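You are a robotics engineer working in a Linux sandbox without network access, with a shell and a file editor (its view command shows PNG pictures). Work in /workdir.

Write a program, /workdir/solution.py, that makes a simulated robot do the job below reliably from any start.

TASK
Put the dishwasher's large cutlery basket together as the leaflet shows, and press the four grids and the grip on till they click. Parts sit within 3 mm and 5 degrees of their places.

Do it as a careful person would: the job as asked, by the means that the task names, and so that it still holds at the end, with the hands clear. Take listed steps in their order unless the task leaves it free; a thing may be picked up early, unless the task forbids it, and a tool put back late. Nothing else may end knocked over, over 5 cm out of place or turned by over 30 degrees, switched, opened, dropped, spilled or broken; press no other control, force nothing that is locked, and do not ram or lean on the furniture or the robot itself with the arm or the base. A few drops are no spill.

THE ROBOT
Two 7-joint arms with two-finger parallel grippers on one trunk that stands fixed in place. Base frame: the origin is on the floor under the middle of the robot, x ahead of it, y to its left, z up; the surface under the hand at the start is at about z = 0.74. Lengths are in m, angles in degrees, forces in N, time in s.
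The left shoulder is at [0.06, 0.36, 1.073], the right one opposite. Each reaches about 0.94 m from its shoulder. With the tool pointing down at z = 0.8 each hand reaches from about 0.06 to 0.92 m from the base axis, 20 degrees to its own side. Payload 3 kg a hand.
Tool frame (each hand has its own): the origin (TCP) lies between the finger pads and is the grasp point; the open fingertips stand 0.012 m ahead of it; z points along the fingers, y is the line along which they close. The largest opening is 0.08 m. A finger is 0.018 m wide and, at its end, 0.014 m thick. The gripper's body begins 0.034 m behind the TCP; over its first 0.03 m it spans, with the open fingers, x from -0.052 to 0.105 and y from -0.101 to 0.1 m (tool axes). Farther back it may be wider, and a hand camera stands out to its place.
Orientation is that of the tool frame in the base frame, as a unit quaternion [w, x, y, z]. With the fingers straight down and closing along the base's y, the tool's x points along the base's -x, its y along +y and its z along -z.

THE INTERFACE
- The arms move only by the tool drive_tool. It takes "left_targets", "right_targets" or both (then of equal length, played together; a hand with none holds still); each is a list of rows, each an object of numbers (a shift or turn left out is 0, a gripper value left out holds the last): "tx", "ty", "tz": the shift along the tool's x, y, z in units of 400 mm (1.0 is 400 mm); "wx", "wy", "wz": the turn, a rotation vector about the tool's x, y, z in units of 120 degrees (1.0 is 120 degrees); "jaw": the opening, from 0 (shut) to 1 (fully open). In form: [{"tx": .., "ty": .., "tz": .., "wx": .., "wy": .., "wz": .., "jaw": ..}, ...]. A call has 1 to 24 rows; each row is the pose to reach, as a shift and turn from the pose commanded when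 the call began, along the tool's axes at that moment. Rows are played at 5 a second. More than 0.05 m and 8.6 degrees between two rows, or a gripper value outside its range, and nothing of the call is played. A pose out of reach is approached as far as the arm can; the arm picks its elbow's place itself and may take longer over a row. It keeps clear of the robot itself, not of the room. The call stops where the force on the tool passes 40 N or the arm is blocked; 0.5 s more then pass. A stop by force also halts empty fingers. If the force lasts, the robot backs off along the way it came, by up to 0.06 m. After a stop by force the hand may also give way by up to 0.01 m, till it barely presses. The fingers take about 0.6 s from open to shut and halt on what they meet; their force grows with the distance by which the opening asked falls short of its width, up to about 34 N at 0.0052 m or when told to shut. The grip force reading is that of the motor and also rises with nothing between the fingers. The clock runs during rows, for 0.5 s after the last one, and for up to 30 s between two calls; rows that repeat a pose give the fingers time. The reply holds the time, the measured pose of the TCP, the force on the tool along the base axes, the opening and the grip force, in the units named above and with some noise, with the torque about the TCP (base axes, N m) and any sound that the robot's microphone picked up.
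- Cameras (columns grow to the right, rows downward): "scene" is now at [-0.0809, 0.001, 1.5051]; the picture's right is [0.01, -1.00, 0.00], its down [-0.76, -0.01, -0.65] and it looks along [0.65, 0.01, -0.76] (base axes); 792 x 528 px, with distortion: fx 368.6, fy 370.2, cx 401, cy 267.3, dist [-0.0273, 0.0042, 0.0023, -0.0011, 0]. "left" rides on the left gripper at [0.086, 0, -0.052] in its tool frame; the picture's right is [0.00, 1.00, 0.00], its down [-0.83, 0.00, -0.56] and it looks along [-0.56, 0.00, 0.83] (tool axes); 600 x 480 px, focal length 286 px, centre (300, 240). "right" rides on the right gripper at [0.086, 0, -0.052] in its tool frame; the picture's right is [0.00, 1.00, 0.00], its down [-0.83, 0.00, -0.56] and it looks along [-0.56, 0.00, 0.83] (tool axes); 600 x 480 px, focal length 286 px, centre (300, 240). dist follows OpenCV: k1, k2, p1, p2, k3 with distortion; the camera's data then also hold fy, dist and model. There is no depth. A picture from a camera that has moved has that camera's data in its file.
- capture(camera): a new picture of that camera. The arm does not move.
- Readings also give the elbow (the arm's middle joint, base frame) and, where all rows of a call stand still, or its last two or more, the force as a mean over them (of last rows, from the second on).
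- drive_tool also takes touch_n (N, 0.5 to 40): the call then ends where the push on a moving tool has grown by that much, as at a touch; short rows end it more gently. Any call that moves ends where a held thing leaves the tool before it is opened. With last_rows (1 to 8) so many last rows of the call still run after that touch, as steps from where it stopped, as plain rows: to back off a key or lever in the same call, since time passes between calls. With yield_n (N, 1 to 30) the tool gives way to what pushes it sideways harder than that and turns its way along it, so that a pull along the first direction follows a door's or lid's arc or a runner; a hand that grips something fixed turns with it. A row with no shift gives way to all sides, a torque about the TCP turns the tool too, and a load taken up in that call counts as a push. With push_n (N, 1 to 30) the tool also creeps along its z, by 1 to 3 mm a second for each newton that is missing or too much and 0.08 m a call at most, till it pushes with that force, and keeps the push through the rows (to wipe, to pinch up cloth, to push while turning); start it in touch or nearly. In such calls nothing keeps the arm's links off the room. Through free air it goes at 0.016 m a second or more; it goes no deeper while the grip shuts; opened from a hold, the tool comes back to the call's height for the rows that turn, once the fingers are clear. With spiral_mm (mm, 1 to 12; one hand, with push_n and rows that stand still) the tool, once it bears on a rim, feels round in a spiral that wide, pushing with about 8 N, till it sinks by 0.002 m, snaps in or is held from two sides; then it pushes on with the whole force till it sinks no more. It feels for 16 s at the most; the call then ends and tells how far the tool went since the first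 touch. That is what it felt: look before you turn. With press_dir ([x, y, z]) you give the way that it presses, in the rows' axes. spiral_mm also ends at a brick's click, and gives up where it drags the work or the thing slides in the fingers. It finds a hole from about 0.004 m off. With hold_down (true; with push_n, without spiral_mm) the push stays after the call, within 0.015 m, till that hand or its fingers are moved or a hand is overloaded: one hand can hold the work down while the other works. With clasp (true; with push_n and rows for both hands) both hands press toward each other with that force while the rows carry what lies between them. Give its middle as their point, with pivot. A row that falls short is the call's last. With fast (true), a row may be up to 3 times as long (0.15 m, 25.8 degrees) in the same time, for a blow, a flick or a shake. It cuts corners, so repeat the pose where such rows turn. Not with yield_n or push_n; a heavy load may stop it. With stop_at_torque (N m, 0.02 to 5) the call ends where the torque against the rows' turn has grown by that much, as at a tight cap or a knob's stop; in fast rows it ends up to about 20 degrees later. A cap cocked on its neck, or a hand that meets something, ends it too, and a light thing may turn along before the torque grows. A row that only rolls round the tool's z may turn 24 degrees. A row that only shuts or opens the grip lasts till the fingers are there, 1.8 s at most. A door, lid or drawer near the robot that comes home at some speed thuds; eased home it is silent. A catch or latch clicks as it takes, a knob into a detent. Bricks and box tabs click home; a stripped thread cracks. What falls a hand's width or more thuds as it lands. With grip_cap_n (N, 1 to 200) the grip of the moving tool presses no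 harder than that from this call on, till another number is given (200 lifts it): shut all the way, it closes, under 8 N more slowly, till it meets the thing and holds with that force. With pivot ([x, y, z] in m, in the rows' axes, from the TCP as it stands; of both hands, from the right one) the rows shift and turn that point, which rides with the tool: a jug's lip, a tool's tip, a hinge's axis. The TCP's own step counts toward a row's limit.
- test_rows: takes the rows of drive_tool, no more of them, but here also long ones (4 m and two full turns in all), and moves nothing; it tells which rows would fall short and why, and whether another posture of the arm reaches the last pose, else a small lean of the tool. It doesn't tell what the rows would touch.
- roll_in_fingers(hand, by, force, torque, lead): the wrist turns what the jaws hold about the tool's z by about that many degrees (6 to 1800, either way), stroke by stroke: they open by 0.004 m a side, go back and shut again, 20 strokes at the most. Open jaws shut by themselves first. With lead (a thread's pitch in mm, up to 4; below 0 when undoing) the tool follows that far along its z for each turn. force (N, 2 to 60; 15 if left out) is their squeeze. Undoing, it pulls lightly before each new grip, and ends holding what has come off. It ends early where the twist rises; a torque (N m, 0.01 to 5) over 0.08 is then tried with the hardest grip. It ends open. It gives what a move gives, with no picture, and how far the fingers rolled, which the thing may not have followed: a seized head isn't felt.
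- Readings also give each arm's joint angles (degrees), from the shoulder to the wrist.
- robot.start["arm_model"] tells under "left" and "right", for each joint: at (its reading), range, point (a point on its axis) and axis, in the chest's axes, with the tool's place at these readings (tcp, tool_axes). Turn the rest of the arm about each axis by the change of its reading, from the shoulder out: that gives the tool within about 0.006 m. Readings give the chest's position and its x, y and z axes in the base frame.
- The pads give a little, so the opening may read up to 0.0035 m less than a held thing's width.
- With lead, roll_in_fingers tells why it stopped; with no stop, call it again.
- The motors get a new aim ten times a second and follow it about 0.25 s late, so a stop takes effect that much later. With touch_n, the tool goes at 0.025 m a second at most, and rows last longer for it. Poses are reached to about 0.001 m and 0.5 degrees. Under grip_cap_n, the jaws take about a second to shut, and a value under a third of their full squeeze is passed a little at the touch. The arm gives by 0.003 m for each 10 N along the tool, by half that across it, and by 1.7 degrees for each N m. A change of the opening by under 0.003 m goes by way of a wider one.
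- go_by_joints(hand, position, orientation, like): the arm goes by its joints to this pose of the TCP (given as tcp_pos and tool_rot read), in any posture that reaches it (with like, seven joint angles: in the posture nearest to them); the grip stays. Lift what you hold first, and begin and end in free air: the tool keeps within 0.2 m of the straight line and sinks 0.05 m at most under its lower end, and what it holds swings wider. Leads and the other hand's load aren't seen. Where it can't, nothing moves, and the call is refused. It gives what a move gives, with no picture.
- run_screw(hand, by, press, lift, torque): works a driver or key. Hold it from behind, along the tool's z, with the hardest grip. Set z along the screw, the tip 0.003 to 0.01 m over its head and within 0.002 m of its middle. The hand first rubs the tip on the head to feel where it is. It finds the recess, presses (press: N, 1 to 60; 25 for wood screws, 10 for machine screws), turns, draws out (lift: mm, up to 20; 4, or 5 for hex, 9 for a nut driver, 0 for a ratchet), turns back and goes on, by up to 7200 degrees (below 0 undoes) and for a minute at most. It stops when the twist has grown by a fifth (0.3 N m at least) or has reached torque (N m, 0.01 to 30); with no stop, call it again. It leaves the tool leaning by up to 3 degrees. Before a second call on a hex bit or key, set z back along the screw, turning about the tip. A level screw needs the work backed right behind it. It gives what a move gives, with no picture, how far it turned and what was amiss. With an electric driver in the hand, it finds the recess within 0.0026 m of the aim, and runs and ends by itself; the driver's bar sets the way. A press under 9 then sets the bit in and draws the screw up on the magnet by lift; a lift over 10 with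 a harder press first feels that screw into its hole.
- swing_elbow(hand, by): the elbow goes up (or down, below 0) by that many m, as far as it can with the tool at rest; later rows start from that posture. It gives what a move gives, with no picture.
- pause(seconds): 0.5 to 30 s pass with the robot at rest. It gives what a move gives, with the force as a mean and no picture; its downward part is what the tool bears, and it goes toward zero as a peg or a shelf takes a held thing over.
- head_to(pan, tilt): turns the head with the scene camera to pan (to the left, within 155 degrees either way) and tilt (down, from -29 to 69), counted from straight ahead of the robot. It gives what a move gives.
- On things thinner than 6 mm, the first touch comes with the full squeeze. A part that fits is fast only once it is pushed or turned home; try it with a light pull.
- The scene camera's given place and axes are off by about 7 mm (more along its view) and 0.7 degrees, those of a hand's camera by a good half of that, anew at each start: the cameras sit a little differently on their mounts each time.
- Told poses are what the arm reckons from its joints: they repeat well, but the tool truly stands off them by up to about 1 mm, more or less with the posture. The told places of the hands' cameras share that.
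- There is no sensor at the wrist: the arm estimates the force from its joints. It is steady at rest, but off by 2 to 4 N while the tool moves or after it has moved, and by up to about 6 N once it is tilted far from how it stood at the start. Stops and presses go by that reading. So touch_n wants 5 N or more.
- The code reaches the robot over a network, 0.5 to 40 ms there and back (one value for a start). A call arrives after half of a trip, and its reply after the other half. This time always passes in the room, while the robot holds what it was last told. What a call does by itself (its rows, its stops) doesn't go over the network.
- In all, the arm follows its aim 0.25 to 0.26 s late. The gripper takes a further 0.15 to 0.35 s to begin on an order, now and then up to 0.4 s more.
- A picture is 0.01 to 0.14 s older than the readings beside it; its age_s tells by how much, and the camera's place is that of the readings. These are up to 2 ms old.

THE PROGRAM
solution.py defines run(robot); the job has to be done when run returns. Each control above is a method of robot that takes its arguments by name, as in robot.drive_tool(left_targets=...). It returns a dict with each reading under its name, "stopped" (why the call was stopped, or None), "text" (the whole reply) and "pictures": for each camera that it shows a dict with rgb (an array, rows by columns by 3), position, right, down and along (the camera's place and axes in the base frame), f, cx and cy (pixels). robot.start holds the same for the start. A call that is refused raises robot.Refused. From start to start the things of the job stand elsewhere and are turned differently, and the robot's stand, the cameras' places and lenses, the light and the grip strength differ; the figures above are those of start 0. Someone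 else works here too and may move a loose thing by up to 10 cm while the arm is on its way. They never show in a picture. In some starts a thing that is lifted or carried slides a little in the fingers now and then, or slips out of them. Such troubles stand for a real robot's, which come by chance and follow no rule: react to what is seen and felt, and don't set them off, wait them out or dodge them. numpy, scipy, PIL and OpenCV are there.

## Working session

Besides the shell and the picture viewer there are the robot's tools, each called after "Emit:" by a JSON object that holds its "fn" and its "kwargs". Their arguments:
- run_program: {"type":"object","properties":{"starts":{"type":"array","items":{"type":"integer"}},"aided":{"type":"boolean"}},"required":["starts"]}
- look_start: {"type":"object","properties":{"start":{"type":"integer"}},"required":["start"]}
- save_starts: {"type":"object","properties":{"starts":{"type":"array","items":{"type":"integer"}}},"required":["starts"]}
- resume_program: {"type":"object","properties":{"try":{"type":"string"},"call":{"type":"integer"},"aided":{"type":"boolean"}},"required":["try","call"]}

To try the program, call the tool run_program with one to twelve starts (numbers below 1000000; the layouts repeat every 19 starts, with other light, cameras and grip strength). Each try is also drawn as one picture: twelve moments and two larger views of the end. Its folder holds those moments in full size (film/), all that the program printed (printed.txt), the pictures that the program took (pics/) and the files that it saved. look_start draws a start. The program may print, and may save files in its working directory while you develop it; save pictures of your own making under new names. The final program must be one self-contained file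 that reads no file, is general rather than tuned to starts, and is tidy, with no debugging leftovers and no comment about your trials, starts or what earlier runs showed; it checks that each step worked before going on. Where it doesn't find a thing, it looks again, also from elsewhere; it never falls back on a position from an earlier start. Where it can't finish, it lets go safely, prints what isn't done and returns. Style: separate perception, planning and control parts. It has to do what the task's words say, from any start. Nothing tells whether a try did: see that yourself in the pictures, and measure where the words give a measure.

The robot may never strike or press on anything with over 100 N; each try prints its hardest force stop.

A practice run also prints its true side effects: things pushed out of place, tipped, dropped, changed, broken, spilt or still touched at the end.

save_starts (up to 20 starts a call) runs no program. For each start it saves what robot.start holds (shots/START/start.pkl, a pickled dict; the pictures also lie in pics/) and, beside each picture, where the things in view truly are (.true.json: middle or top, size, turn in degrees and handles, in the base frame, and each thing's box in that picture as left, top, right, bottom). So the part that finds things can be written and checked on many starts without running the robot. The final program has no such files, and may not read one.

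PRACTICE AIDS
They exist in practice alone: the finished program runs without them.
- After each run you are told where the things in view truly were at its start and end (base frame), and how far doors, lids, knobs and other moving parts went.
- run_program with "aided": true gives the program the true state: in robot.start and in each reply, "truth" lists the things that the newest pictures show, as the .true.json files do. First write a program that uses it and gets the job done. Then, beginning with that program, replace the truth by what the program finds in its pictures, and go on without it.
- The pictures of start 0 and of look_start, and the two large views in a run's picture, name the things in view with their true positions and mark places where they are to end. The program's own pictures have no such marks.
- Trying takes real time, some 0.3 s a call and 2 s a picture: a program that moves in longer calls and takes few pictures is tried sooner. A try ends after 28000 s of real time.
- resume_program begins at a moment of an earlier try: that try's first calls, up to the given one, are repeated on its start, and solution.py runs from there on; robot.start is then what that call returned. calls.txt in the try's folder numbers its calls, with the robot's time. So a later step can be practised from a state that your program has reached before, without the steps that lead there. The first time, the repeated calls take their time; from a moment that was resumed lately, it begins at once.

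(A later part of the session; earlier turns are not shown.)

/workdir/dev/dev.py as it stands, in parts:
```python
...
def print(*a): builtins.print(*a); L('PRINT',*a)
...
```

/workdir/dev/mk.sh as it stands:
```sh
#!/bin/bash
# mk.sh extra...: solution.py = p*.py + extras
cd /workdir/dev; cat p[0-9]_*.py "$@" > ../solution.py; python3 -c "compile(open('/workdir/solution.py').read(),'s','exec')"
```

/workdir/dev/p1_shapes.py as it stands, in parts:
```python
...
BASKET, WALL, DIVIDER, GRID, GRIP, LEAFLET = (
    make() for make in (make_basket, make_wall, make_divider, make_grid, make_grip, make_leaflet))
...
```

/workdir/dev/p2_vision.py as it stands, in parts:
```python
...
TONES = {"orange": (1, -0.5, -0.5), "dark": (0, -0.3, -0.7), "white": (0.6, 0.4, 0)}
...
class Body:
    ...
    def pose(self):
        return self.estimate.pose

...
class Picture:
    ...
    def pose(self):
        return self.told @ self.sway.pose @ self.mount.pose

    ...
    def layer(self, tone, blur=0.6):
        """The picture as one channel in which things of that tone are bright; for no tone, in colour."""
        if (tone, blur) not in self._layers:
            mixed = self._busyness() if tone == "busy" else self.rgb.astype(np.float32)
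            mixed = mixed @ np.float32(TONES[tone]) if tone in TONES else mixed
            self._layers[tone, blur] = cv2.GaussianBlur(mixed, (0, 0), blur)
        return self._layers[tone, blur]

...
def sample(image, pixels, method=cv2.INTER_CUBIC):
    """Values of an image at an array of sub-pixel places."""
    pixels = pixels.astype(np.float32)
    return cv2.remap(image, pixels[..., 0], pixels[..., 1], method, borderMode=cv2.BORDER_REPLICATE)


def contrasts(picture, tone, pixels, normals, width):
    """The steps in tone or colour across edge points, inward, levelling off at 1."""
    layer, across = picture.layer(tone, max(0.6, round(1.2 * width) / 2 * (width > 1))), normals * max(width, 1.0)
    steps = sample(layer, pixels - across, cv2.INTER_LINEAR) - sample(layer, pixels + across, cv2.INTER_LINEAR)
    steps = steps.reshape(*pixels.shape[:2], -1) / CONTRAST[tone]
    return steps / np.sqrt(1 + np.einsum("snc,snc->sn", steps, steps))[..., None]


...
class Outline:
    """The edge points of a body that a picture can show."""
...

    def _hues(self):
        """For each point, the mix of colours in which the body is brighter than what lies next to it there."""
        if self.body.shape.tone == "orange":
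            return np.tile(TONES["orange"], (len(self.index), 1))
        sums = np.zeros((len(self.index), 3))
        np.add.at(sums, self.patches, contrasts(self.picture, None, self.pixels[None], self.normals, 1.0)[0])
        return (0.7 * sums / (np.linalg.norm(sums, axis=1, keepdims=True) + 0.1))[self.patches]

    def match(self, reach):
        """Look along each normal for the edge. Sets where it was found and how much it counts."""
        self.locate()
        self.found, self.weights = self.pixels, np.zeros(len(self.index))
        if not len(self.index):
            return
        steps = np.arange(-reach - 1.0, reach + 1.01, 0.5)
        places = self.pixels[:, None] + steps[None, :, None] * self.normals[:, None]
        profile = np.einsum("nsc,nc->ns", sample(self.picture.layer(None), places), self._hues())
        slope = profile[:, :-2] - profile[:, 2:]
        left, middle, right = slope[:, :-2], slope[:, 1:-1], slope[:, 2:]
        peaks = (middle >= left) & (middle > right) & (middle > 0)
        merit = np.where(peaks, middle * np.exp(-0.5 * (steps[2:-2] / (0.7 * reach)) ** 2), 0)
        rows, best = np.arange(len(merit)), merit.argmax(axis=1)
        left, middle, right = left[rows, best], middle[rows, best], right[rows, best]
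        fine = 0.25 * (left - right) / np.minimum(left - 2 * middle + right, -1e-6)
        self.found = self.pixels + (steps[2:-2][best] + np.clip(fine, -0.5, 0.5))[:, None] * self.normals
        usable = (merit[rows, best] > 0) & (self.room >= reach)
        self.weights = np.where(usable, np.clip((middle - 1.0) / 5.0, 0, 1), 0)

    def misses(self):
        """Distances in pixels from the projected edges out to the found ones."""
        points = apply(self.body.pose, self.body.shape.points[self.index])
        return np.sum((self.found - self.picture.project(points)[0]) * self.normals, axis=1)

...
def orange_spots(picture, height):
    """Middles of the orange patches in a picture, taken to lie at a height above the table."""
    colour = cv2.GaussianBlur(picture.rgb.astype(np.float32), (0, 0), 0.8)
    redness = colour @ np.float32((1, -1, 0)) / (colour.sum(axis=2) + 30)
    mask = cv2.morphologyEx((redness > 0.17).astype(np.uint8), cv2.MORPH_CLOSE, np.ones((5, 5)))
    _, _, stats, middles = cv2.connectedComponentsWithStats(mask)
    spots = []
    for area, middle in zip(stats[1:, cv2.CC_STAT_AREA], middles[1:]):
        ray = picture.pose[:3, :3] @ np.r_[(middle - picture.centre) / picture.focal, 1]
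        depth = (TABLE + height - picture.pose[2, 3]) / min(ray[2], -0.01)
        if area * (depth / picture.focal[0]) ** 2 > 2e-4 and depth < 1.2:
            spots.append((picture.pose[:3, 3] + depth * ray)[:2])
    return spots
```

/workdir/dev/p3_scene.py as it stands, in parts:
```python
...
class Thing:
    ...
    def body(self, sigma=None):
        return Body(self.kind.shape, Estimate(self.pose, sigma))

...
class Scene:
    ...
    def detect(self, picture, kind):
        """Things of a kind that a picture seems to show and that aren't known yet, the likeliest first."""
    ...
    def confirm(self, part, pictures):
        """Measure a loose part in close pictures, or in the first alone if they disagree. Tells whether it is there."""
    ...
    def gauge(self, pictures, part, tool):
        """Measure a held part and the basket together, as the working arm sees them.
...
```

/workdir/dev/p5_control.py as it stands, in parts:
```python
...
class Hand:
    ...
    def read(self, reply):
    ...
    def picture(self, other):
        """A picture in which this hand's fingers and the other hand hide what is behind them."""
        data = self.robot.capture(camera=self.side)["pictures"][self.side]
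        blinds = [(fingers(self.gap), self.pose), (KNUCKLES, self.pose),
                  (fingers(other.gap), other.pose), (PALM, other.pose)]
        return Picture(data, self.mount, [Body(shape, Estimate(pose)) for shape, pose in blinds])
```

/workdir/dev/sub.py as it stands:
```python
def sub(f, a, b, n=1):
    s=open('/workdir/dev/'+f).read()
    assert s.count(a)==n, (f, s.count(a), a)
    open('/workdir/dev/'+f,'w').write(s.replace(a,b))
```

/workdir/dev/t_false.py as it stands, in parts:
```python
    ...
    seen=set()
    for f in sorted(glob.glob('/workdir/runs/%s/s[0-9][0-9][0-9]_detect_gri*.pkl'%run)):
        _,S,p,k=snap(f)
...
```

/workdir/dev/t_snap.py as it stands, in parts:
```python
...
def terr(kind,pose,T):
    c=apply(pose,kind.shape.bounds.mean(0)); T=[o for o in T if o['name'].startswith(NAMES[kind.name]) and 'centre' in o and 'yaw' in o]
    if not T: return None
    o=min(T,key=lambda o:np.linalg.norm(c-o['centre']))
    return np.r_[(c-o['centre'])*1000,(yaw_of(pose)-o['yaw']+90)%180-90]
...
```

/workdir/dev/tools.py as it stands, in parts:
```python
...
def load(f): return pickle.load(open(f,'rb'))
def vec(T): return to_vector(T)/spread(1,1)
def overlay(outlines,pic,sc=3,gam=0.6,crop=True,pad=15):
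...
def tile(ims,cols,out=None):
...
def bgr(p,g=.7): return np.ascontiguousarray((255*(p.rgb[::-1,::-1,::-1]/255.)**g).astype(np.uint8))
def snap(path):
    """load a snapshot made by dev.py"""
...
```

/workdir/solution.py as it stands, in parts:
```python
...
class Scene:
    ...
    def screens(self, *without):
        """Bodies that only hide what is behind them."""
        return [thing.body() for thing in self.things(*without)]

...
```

View /workdir/pics/a.png

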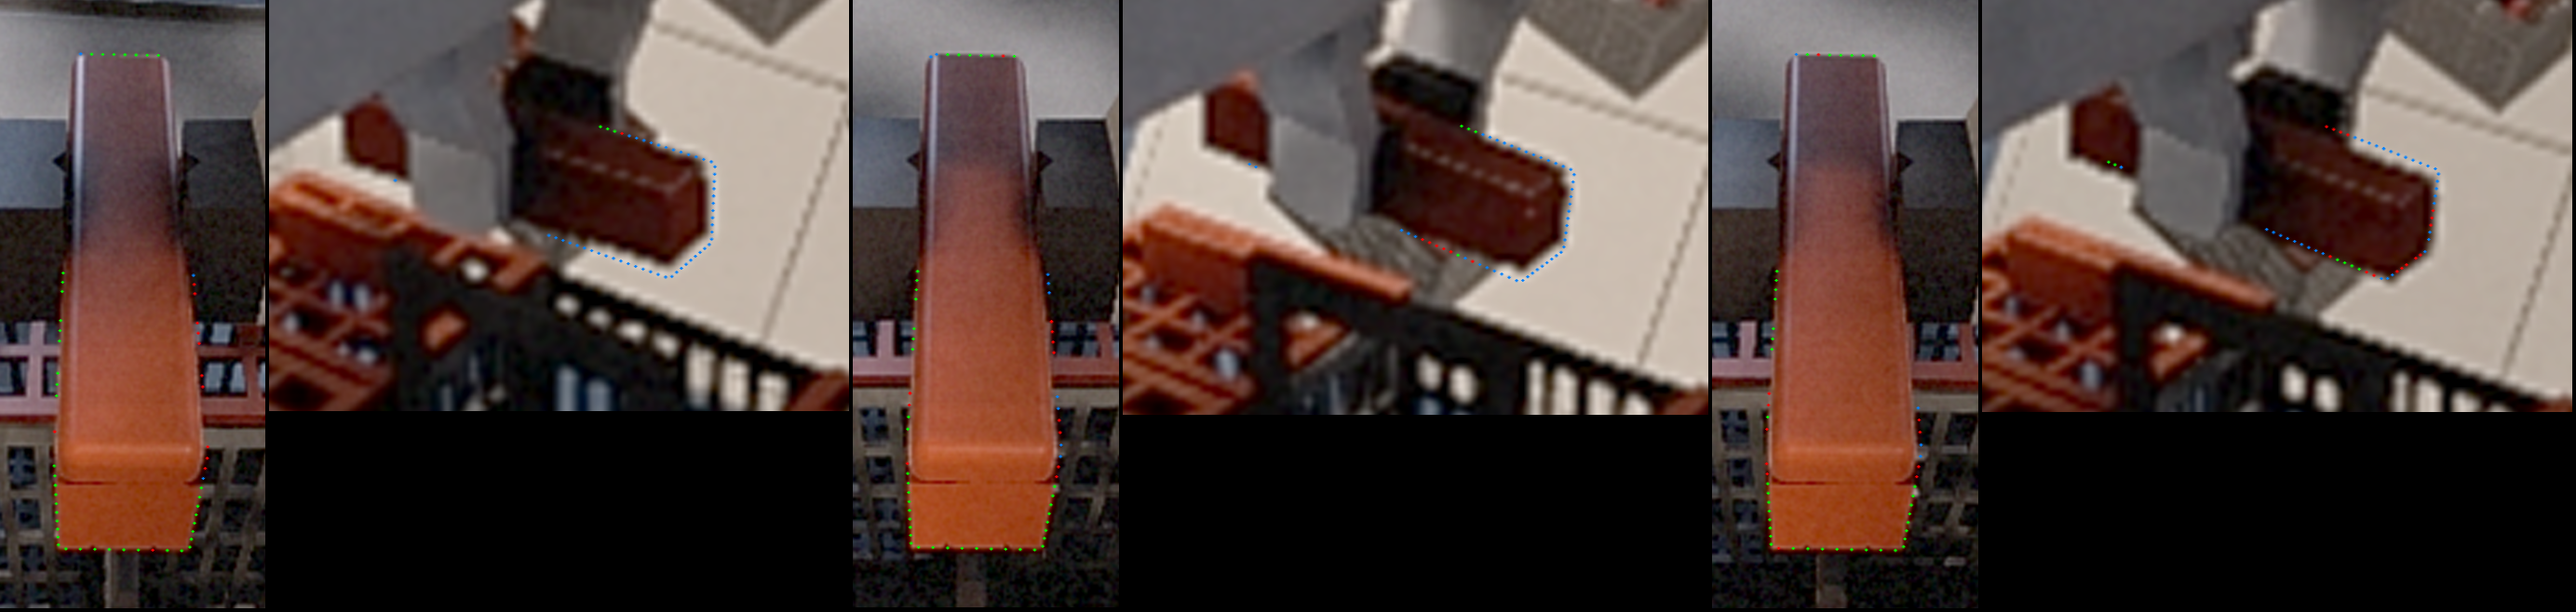

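```bash
cd /workdir/dev; cat t_snap.py; python3 - <<'E'
from sub import sub
sub('p2_vision.py','''    def _hues(self):
        """For each point, the mix of colours in which the body is brighter than what lies next to it there."""
        if self.body.shape.tone == "orange":
            return np.tile(TONES["orange"], (len(self.index), 1))
''','''    def _hues(self, inner, outer):
        """For each point, the mix of colours in which the body is brighter than what lies next to it there.

        An orange part stands out by its colour, but in deep shade by its darkness.
        """
        if self.body.shape.tone == "orange":
            shaded = is_orange(inner) & (outer.sum(axis=1) > 3 * inner.sum(axis=1))
            return np.where(shaded[:, None], TONES["dark"], TONES["orange"])
''')
sub('p2_vision.py','''        profile = np.einsum("nsc,nc->ns", sample(self.picture.layer(None), places), self._hues())
''','''        colours = sample(self.picture.layer(None), places)
        profile = np.einsum("nsc,nc->ns", colours, self._hues(colours[:, 0], colours[:, -1]))
''')
sub('p2_vision.py','''def contrasts(picture''','''def is_orange(colours):
    return colours[..., 0] - colours[..., 1] > 0.17 * (colours.sum(axis=-1) + 30)


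def contrasts(picture''')
sub('p2_vision.py','''    colour = cv2.GaussianBlur(picture.rgb.astype(np.float32), (0, 0), 0.8)
    redness = colour @ np.float32((1, -1, 0)) / (colour.sum(axis=2) + 30)
    mask = cv2.morphologyEx((redness > 0.17).astype(np.uint8), cv2.MORPH_CLOSE, np.ones((5, 5)))
''','''    mask = cv2.morphologyEx(is_orange(picture.layer(None, 0.8)).astype(np.uint8), cv2.MORPH_CLOSE, np.ones((5, 5)))
''')
E
python3 t80.py | grep -E "grip|->"
```

```text
# replay snapshots: python3 t_snap.py KIND RUN...
exec(open('/workdir/dev/tools.py').read())
def terr(kind,pose,T):
    c=apply(pose,kind.shape.bounds.mean(0)); T=[o for o in T if o['name'].startswith(NAMES[kind.name]) and 'centre' in o and 'yaw' in o]
    if not T: return None
    o=min(T,key=lambda o:np.linalg.norm(c-o['centre']))
    return np.r_[(c-o['centre'])*1000,(yaw_of(pose)-o['yaw']+90)%180-90]
_fit=fit; _last=[]
def fit(pictures,bodies,*a):
    o=_fit(pictures,bodies,*a); _last[:]=[b for b in bodies if b.estimate.sigma is not None]; return o
_track=track; _tr=[]
def track(*a,**k):
    b=_track(*a,**k); _tr.append(b); return b
def q(bs): return ' '.join('%.2f/%.2f/%d'%(b.support,b.weakest,b.count) for b in bs)
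def f1(a): return '['+' '.join('%4.1f'%x for x in a)+']'
what=sys.argv[1]
for run in sys.argv[2:]:
    for f in sorted(glob.glob('/workdir/runs/%s/s*_%s*.pkl'%(run,what)) if '/' not in run else glob.glob('/workdir/runs/%s*_%s*.pkl'%(run,what))):
        name,S,*a=snap(f); n=os.path.basename(f)[1:4]; d=os.path.dirname(f); _tr.clear(); t=time.time()
        T=load(d+'/truth%s.pkl'%n) if os.path.exists(d+'/truth%s.pkl'%n) else None
        if name=='calibrate':
            r=S.calibrate(*a); s='%s %s | %s | %s %s'%(r,f1(vec(a[0].pose)),q(_tr),q(_last),f1(terr(BASKET,S.basket.pose,T)) if T else '')
        if name=='confirm':
            r=S.confirm(*a); s='%s %s %s %s'%(r,a[0].kind.name,q(_tr),f1(terr(a[0].kind,a[0].pose,T)) if T else '')
        if name=='gauge':
            p0=a[1].pose; r=S.gauge(*a); s='%s %s %s moved %s'%(r is not None,a[1].kind.name[-7:],q(_last),f1(vec(inverse(p0)@a[1].pose)[[0,2,4]]))
            if T and r is not None:
                e=terr(a[1].kind,a[1].pose,T)-terr(BASKET,r,T); e[:3]=a[1].pose[:3,:3].T@e[:3]; s+=' rel err '+f1(e)
        if name=='offset_from_seat':
            r=S.offset_from_seat(*a); s=str(None if r is None else f1(vec(r)))
        print(os.path.basename(d)[-7:],n,'%.1fs'%(time.time()-t),s,flush=True)
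      track grip [-1.64 -0.32  1.65  1.12 -0.55  0.22] 0.81/0.71/88
  -> True ['0.66/0.54/454', '0.81/0.72/88'] [  1.48  -0.89   0.25   0.44   1.27 179.83] [678.33 -14.22 740.     0.     0.    94.76]
      track grip [-1.08 -0.34  1.17  0.29 -1.32  0.45] 0.69/0.67/83
  -> True ['0.68/0.54/432', '0.74/0.70/92'] [  18.49   -0.06    8.47   -1.62    0.   -179.46] [678.42 -14.46 740.     0.     0.    94.75]
      track grip [-1.43 -0.43  1.4   1.11 -0.51 -0.07] 0.77/0.72/85
  -> True ['0.63/0.54/396', '0.75/0.71/83'] [  2.22   0.35  -0.51  -9.18   1.95 179.33] [678.59 -14.19 740.     0.     0.    94.79]
      track grip [-0.71 -0.91  0.72  0.36 -0.79 -0.67] 0.69/0.66/87
  -> True ['0.71/0.71/439', '0.72/0.66/89'] [  1.62  -0.53  -1.38  -8.58   0.72 179.24] [678.55 -14.71 740.     0.     0.    94.66]
      track grip [-1.3  -0.38 -2.37  0.73  0.03  0.01] 0.56/0.52/58
  -> True ['0.65/0.61/444', '0.56/0.52/58'] [  3.87  -0.97  -3.72 -10.54   2.37 178.94] [678.31 -14.22 740.     0.     0.    94.78]
      track grip [-0.63 -0.68 -0.22 -0.13  0.22 -0.33] 0.72/0.66/83
  -> True ['0.65/0.51/423', '0.77/0.70/88'] [ -0.18  -0.36   3.1    2.52  -0.97 179.49] [678.32 -14.3  740.     0.     0.    94.79]
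      track grip [-1.35 -0.45 -0.33  0.35 -2.17 -0.01] 0.76/0.64/93
  -> True ['0.69/0.60/424', '0.82/0.77/101'] [  0.48  -0.64   1.42   4.94  -0.81 179.36] [678.39 -14.18 740.     0.     0.    94.79]
      track grip [-0.09 -0.99  0.2   0.01 -1.31 -0.74] 0.81/0.78/88
  -> True ['0.62/0.52/382', '0.80/0.75/87'] [   1.54   -0.08   -0.61    8.86   -0.46 -179.77] [678.21 -14.26 740.     0.     0.    94.77]
      track grip [-1.65 -0.47  1.63  0.87 -0.34 -0.12] 0.67/0.63/69
  -> True ['0.62/0.54/433', '0.67/0.63/69'] [   1.13    0.27   -0.17   10.38   -0.15 -179.62] [678.4  -14.28 740.     0.     0.    94.79]
      track grip [-1.38 -0.62  1.49  0.73 -0.66 -0.29] 0.71/0.67/72
  -> True ['0.64/0.57/452', '0.72/0.67/71'] [ -0.36   0.71   1.76  -3.03   0.44 179.47] [678.62 -14.22 740.     0.     0.    94.79]
```

```bash
cd /workdir/dev; cp tools.py old7/tools.py; cat > t_or.py <<'E'
import sys
ver=sys.argv[1]; __file__='/workdir/dev/'+ver+'/tools.py'
exec(open(__file__).read())
src=open('/workdir/dev/t_snap.py').read(); exec(src[src.index('def terr'):src.index('what=')])
out={}
for f in sorted(glob.glob('/workdir/runs/023_*/s*_*.pkl')):
    b=os.path.basename(f)
    if not any(k in b for k in ('gauge','confirm','detect_gri')): continue
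    n=b[1:4]; d=os.path.dirname(f)
    if int(n)<160: continue
    name,S,*a=snap(f); T=load(d+'/truth%s.pkl'%n); _tr.clear()
    if name=='confirm' and a[0].kind.clicks:
        r=S.confirm(*a); out[f]=('confirm',a[0].kind.name,r,_tr[-1].support,terr(a[0].kind,a[0].pose,T))
    if name=='gauge' and a[1].kind.clicks:
        r=S.gauge(*a); e=None
        if r is not None:
            e=terr(a[1].kind,a[1].pose,T)-terr(BASKET,r,T); e[:3]=a[1].pose[:3,:3].T@e[:3]
        out[f]=('gauge',a[1].kind.name,r is not None,_last[-1].support,e)
    if name=='detect':
        r=S.detect(*a); out[f]=('detect',a[1].name,len(r),0,[terr(t.kind,t.pose,T) for t in r])
pickle.dump(out,open('/tmp/or_%s.pkl'%ver.strip('.'),'wb'))
E
export OMP_NUM_THREADS=1 OPENBLAS_NUM_THREADS=1; (python3 t_or.py old7 & python3 t_or.py . ; wait); cat > t_or2.py <<'E'
import pickle,numpy as np
np.set_printoptions(precision=2,suppress=True,linewidth=170)
A,B=(pickle.load(open('/tmp/or_%s.pkl'%v,'rb')) for v in ('old7',''))
for what in ('confirm','gauge'):
  for k in ('grid','grip'):
    for nm,D in (('old',A),('new',B)):
        R=[v for v in D.values() if v[:2]==(what,k)]; E=np.array([v[4] for v in R if v[2]]); s=[v[3] for v in R if v[2]]
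        print(what,k,nm,len(R),'ok',len(E),'support mean %.2f min %.2f'%(np.mean(s),min(s)),'rms',np.sqrt((E**2).mean(0)),'max',abs(E).max(0))
for f in A:
    if A[f][2]!=B[f][2]: print(f[-34:],A[f],B[f])
for nm,D in (('old',A),('new',B)):
    e=np.array([np.linalg.norm(x[:3]) for v in D.values() if v[0]=='detect' for x in v[4]]); print(nm,len(e),(e>15).sum(),np.median(e))
E
python3 t_or2.py
```

```text
confirm grid old 115 ok 112 support mean 0.92 min 0.72 rms [0.75 0.73 1.63 0.34] max [1.6  2.58 3.52 0.92]
confirm grid new 115 ok 112 support mean 0.92 min 0.72 rms [0.76 0.73 1.64 0.35] max [1.65 2.56 3.58 0.96]
confirm grip old 30 ok 30 support mean 0.91 min 0.72 rms [1.33 1.17 2.39 1.06] max [3.22 2.52 4.78 2.37]
confirm grip new 30 ok 30 support mean 0.91 min 0.70 rms [1.22 1.19 2.26 1.09] max [3.06 3.   4.51 2.43]
gauge grid old 49 ok 49 support mean 0.67 min 0.42 rms [0.53 0.54 1.39 0.32] max [1.46 1.59 2.02 0.84]
gauge grid new 49 ok 49 support mean 0.67 min 0.46 rms [0.57 0.54 1.36 0.31] max [1.58 1.65 1.97 0.73]
gauge grip old 13 ok 13 support mean 0.78 min 0.55 rms [0.65 0.42 0.81 0.36] max [1.32 1.03 1.66 0.59]
gauge grip new 13 ok 13 support mean 0.81 min 0.63 rms [0.7  0.46 0.71 0.36] max [1.28 1.06 1.2  0.66]
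s/023_start59/s174_detect_grid.pkl ('detect', 'grid', 0, 0, []) ('detect', 'grid', 1, 0, [array([-10.21,  15.  ,  -4.18,  -1.6 ])])
s/023_start67/s301_detect_grip.pkl ('detect', 'grip', 0, 0, []) ('detect', 'grip', 1, 0, [array([ 1.43,  2.51, -2.78, -0.75])])
old 63 0 3.1466704699929435
new 65 1 3.164686944679218
```

```bash
cd /workdir/dev; cmp ../solution.py solution_024.py && echo "solution.py = run 024 build"; diff old7/p2_vision.py p2_vision.py; python3 - <<'E'
from tools import *
_,S,p,k=snap('023_start59/s174_detect_grid')
r=S.detect(p,k); T=load('/workdir/runs/023_start59/truth174.pkl')
print([vec(t.pose) for t in r]); print([(o['centre'],o.get('yaw')) for o in T if o['name'].startswith('spoon')]); print([vec(t.pose) for t in S.loose])
b=r[0].body(); o=Outline(p,b,S.screens()); o.match(1.5); o.left_over=o.misses()
tile([bgr(p),overlay([o],p,6,pad=22)],2,'a')
E
```

```text
solution.py = run 024 build
99a100,103
> def is_orange(colours):
>     return colours[..., 0] - colours[..., 1] > 0.17 * (colours.sum(axis=-1) + 30)
> 
> 
184,185c188,192
<     def _hues(self):
<         """For each point, the mix of colours in which the body is brighter than what lies next to it there."""
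---
>     def _hues(self, inner, outer):
>         """For each point, the mix of colours in which the body is brighter than what lies next to it there.
> 
>         An orange part stands out by its colour, but in deep shade by its darkness.
>         """
187c194,195
<             return np.tile(TONES["orange"], (len(self.index), 1))
---
>             shaded = is_orange(inner) & (outer.sum(axis=1) > 3 * inner.sum(axis=1))
>             return np.where(shaded[:, None], TONES["dark"], TONES["orange"])
200c208,209
<         profile = np.einsum("nsc,nc->ns", sample(self.picture.layer(None), places), self._hues())
---
>         colours = sample(self.picture.layer(None), places)
>         profile = np.einsum("nsc,nc->ns", colours, self._hues(colours[:, 0], colours[:, -1]))
399,401c408
<     colour = cv2.GaussianBlur(picture.rgb.astype(np.float32), (0, 0), 0.8)
<     redness = colour @ np.float32((1, -1, 0)) / (colour.sum(axis=2) + 30)
<     mask = cv2.morphologyEx((redness > 0.17).astype(np.uint8), cv2.MORPH_CLOSE, np.ones((5, 5)))
---
>     mask = cv2.morphologyEx(is_orange(picture.layer(None, 0.8)).astype(np.uint8), cv2.MORPH_CLOSE, np.ones((5, 5)))
[array([ 833.09, -431.59,  741.45,    6.76,    7.5 ,  122.29])]
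[([0.533, -0.407, 0.758], 85.0), ([0.845, -0.446, 0.758], -56.0), ([0.476, -0.267, 0.752], -132.0), ([0.606, -0.522, 0.756], 42.0)]
[array([ 475.7 , -265.62,  737.73,    0.49,    0.04,   47.78]), array([ 533.52, -406.5 ,  740.68,    1.52,    1.53,   85.25]), array([ 606.35, -521.79,  740.16,   -0.4 ,    0.61,   41.43])]
```

View /workdir/pics/a.png

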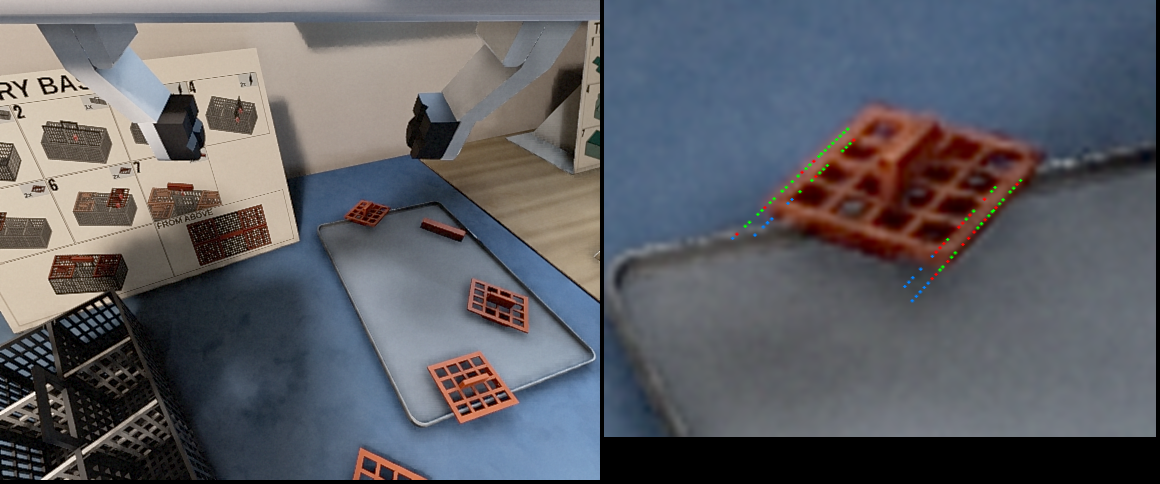

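```bash
cd /workdir/dev; ./mk.sh; awk 'length>120' ../solution.py | wc -l; grep -c "dev harness" ../solution.py; cp ../solution.py solution_026.py; tail -n 4 ../solution.py
```

```text
0
0


def run(robot):
    Job(robot).run()
```

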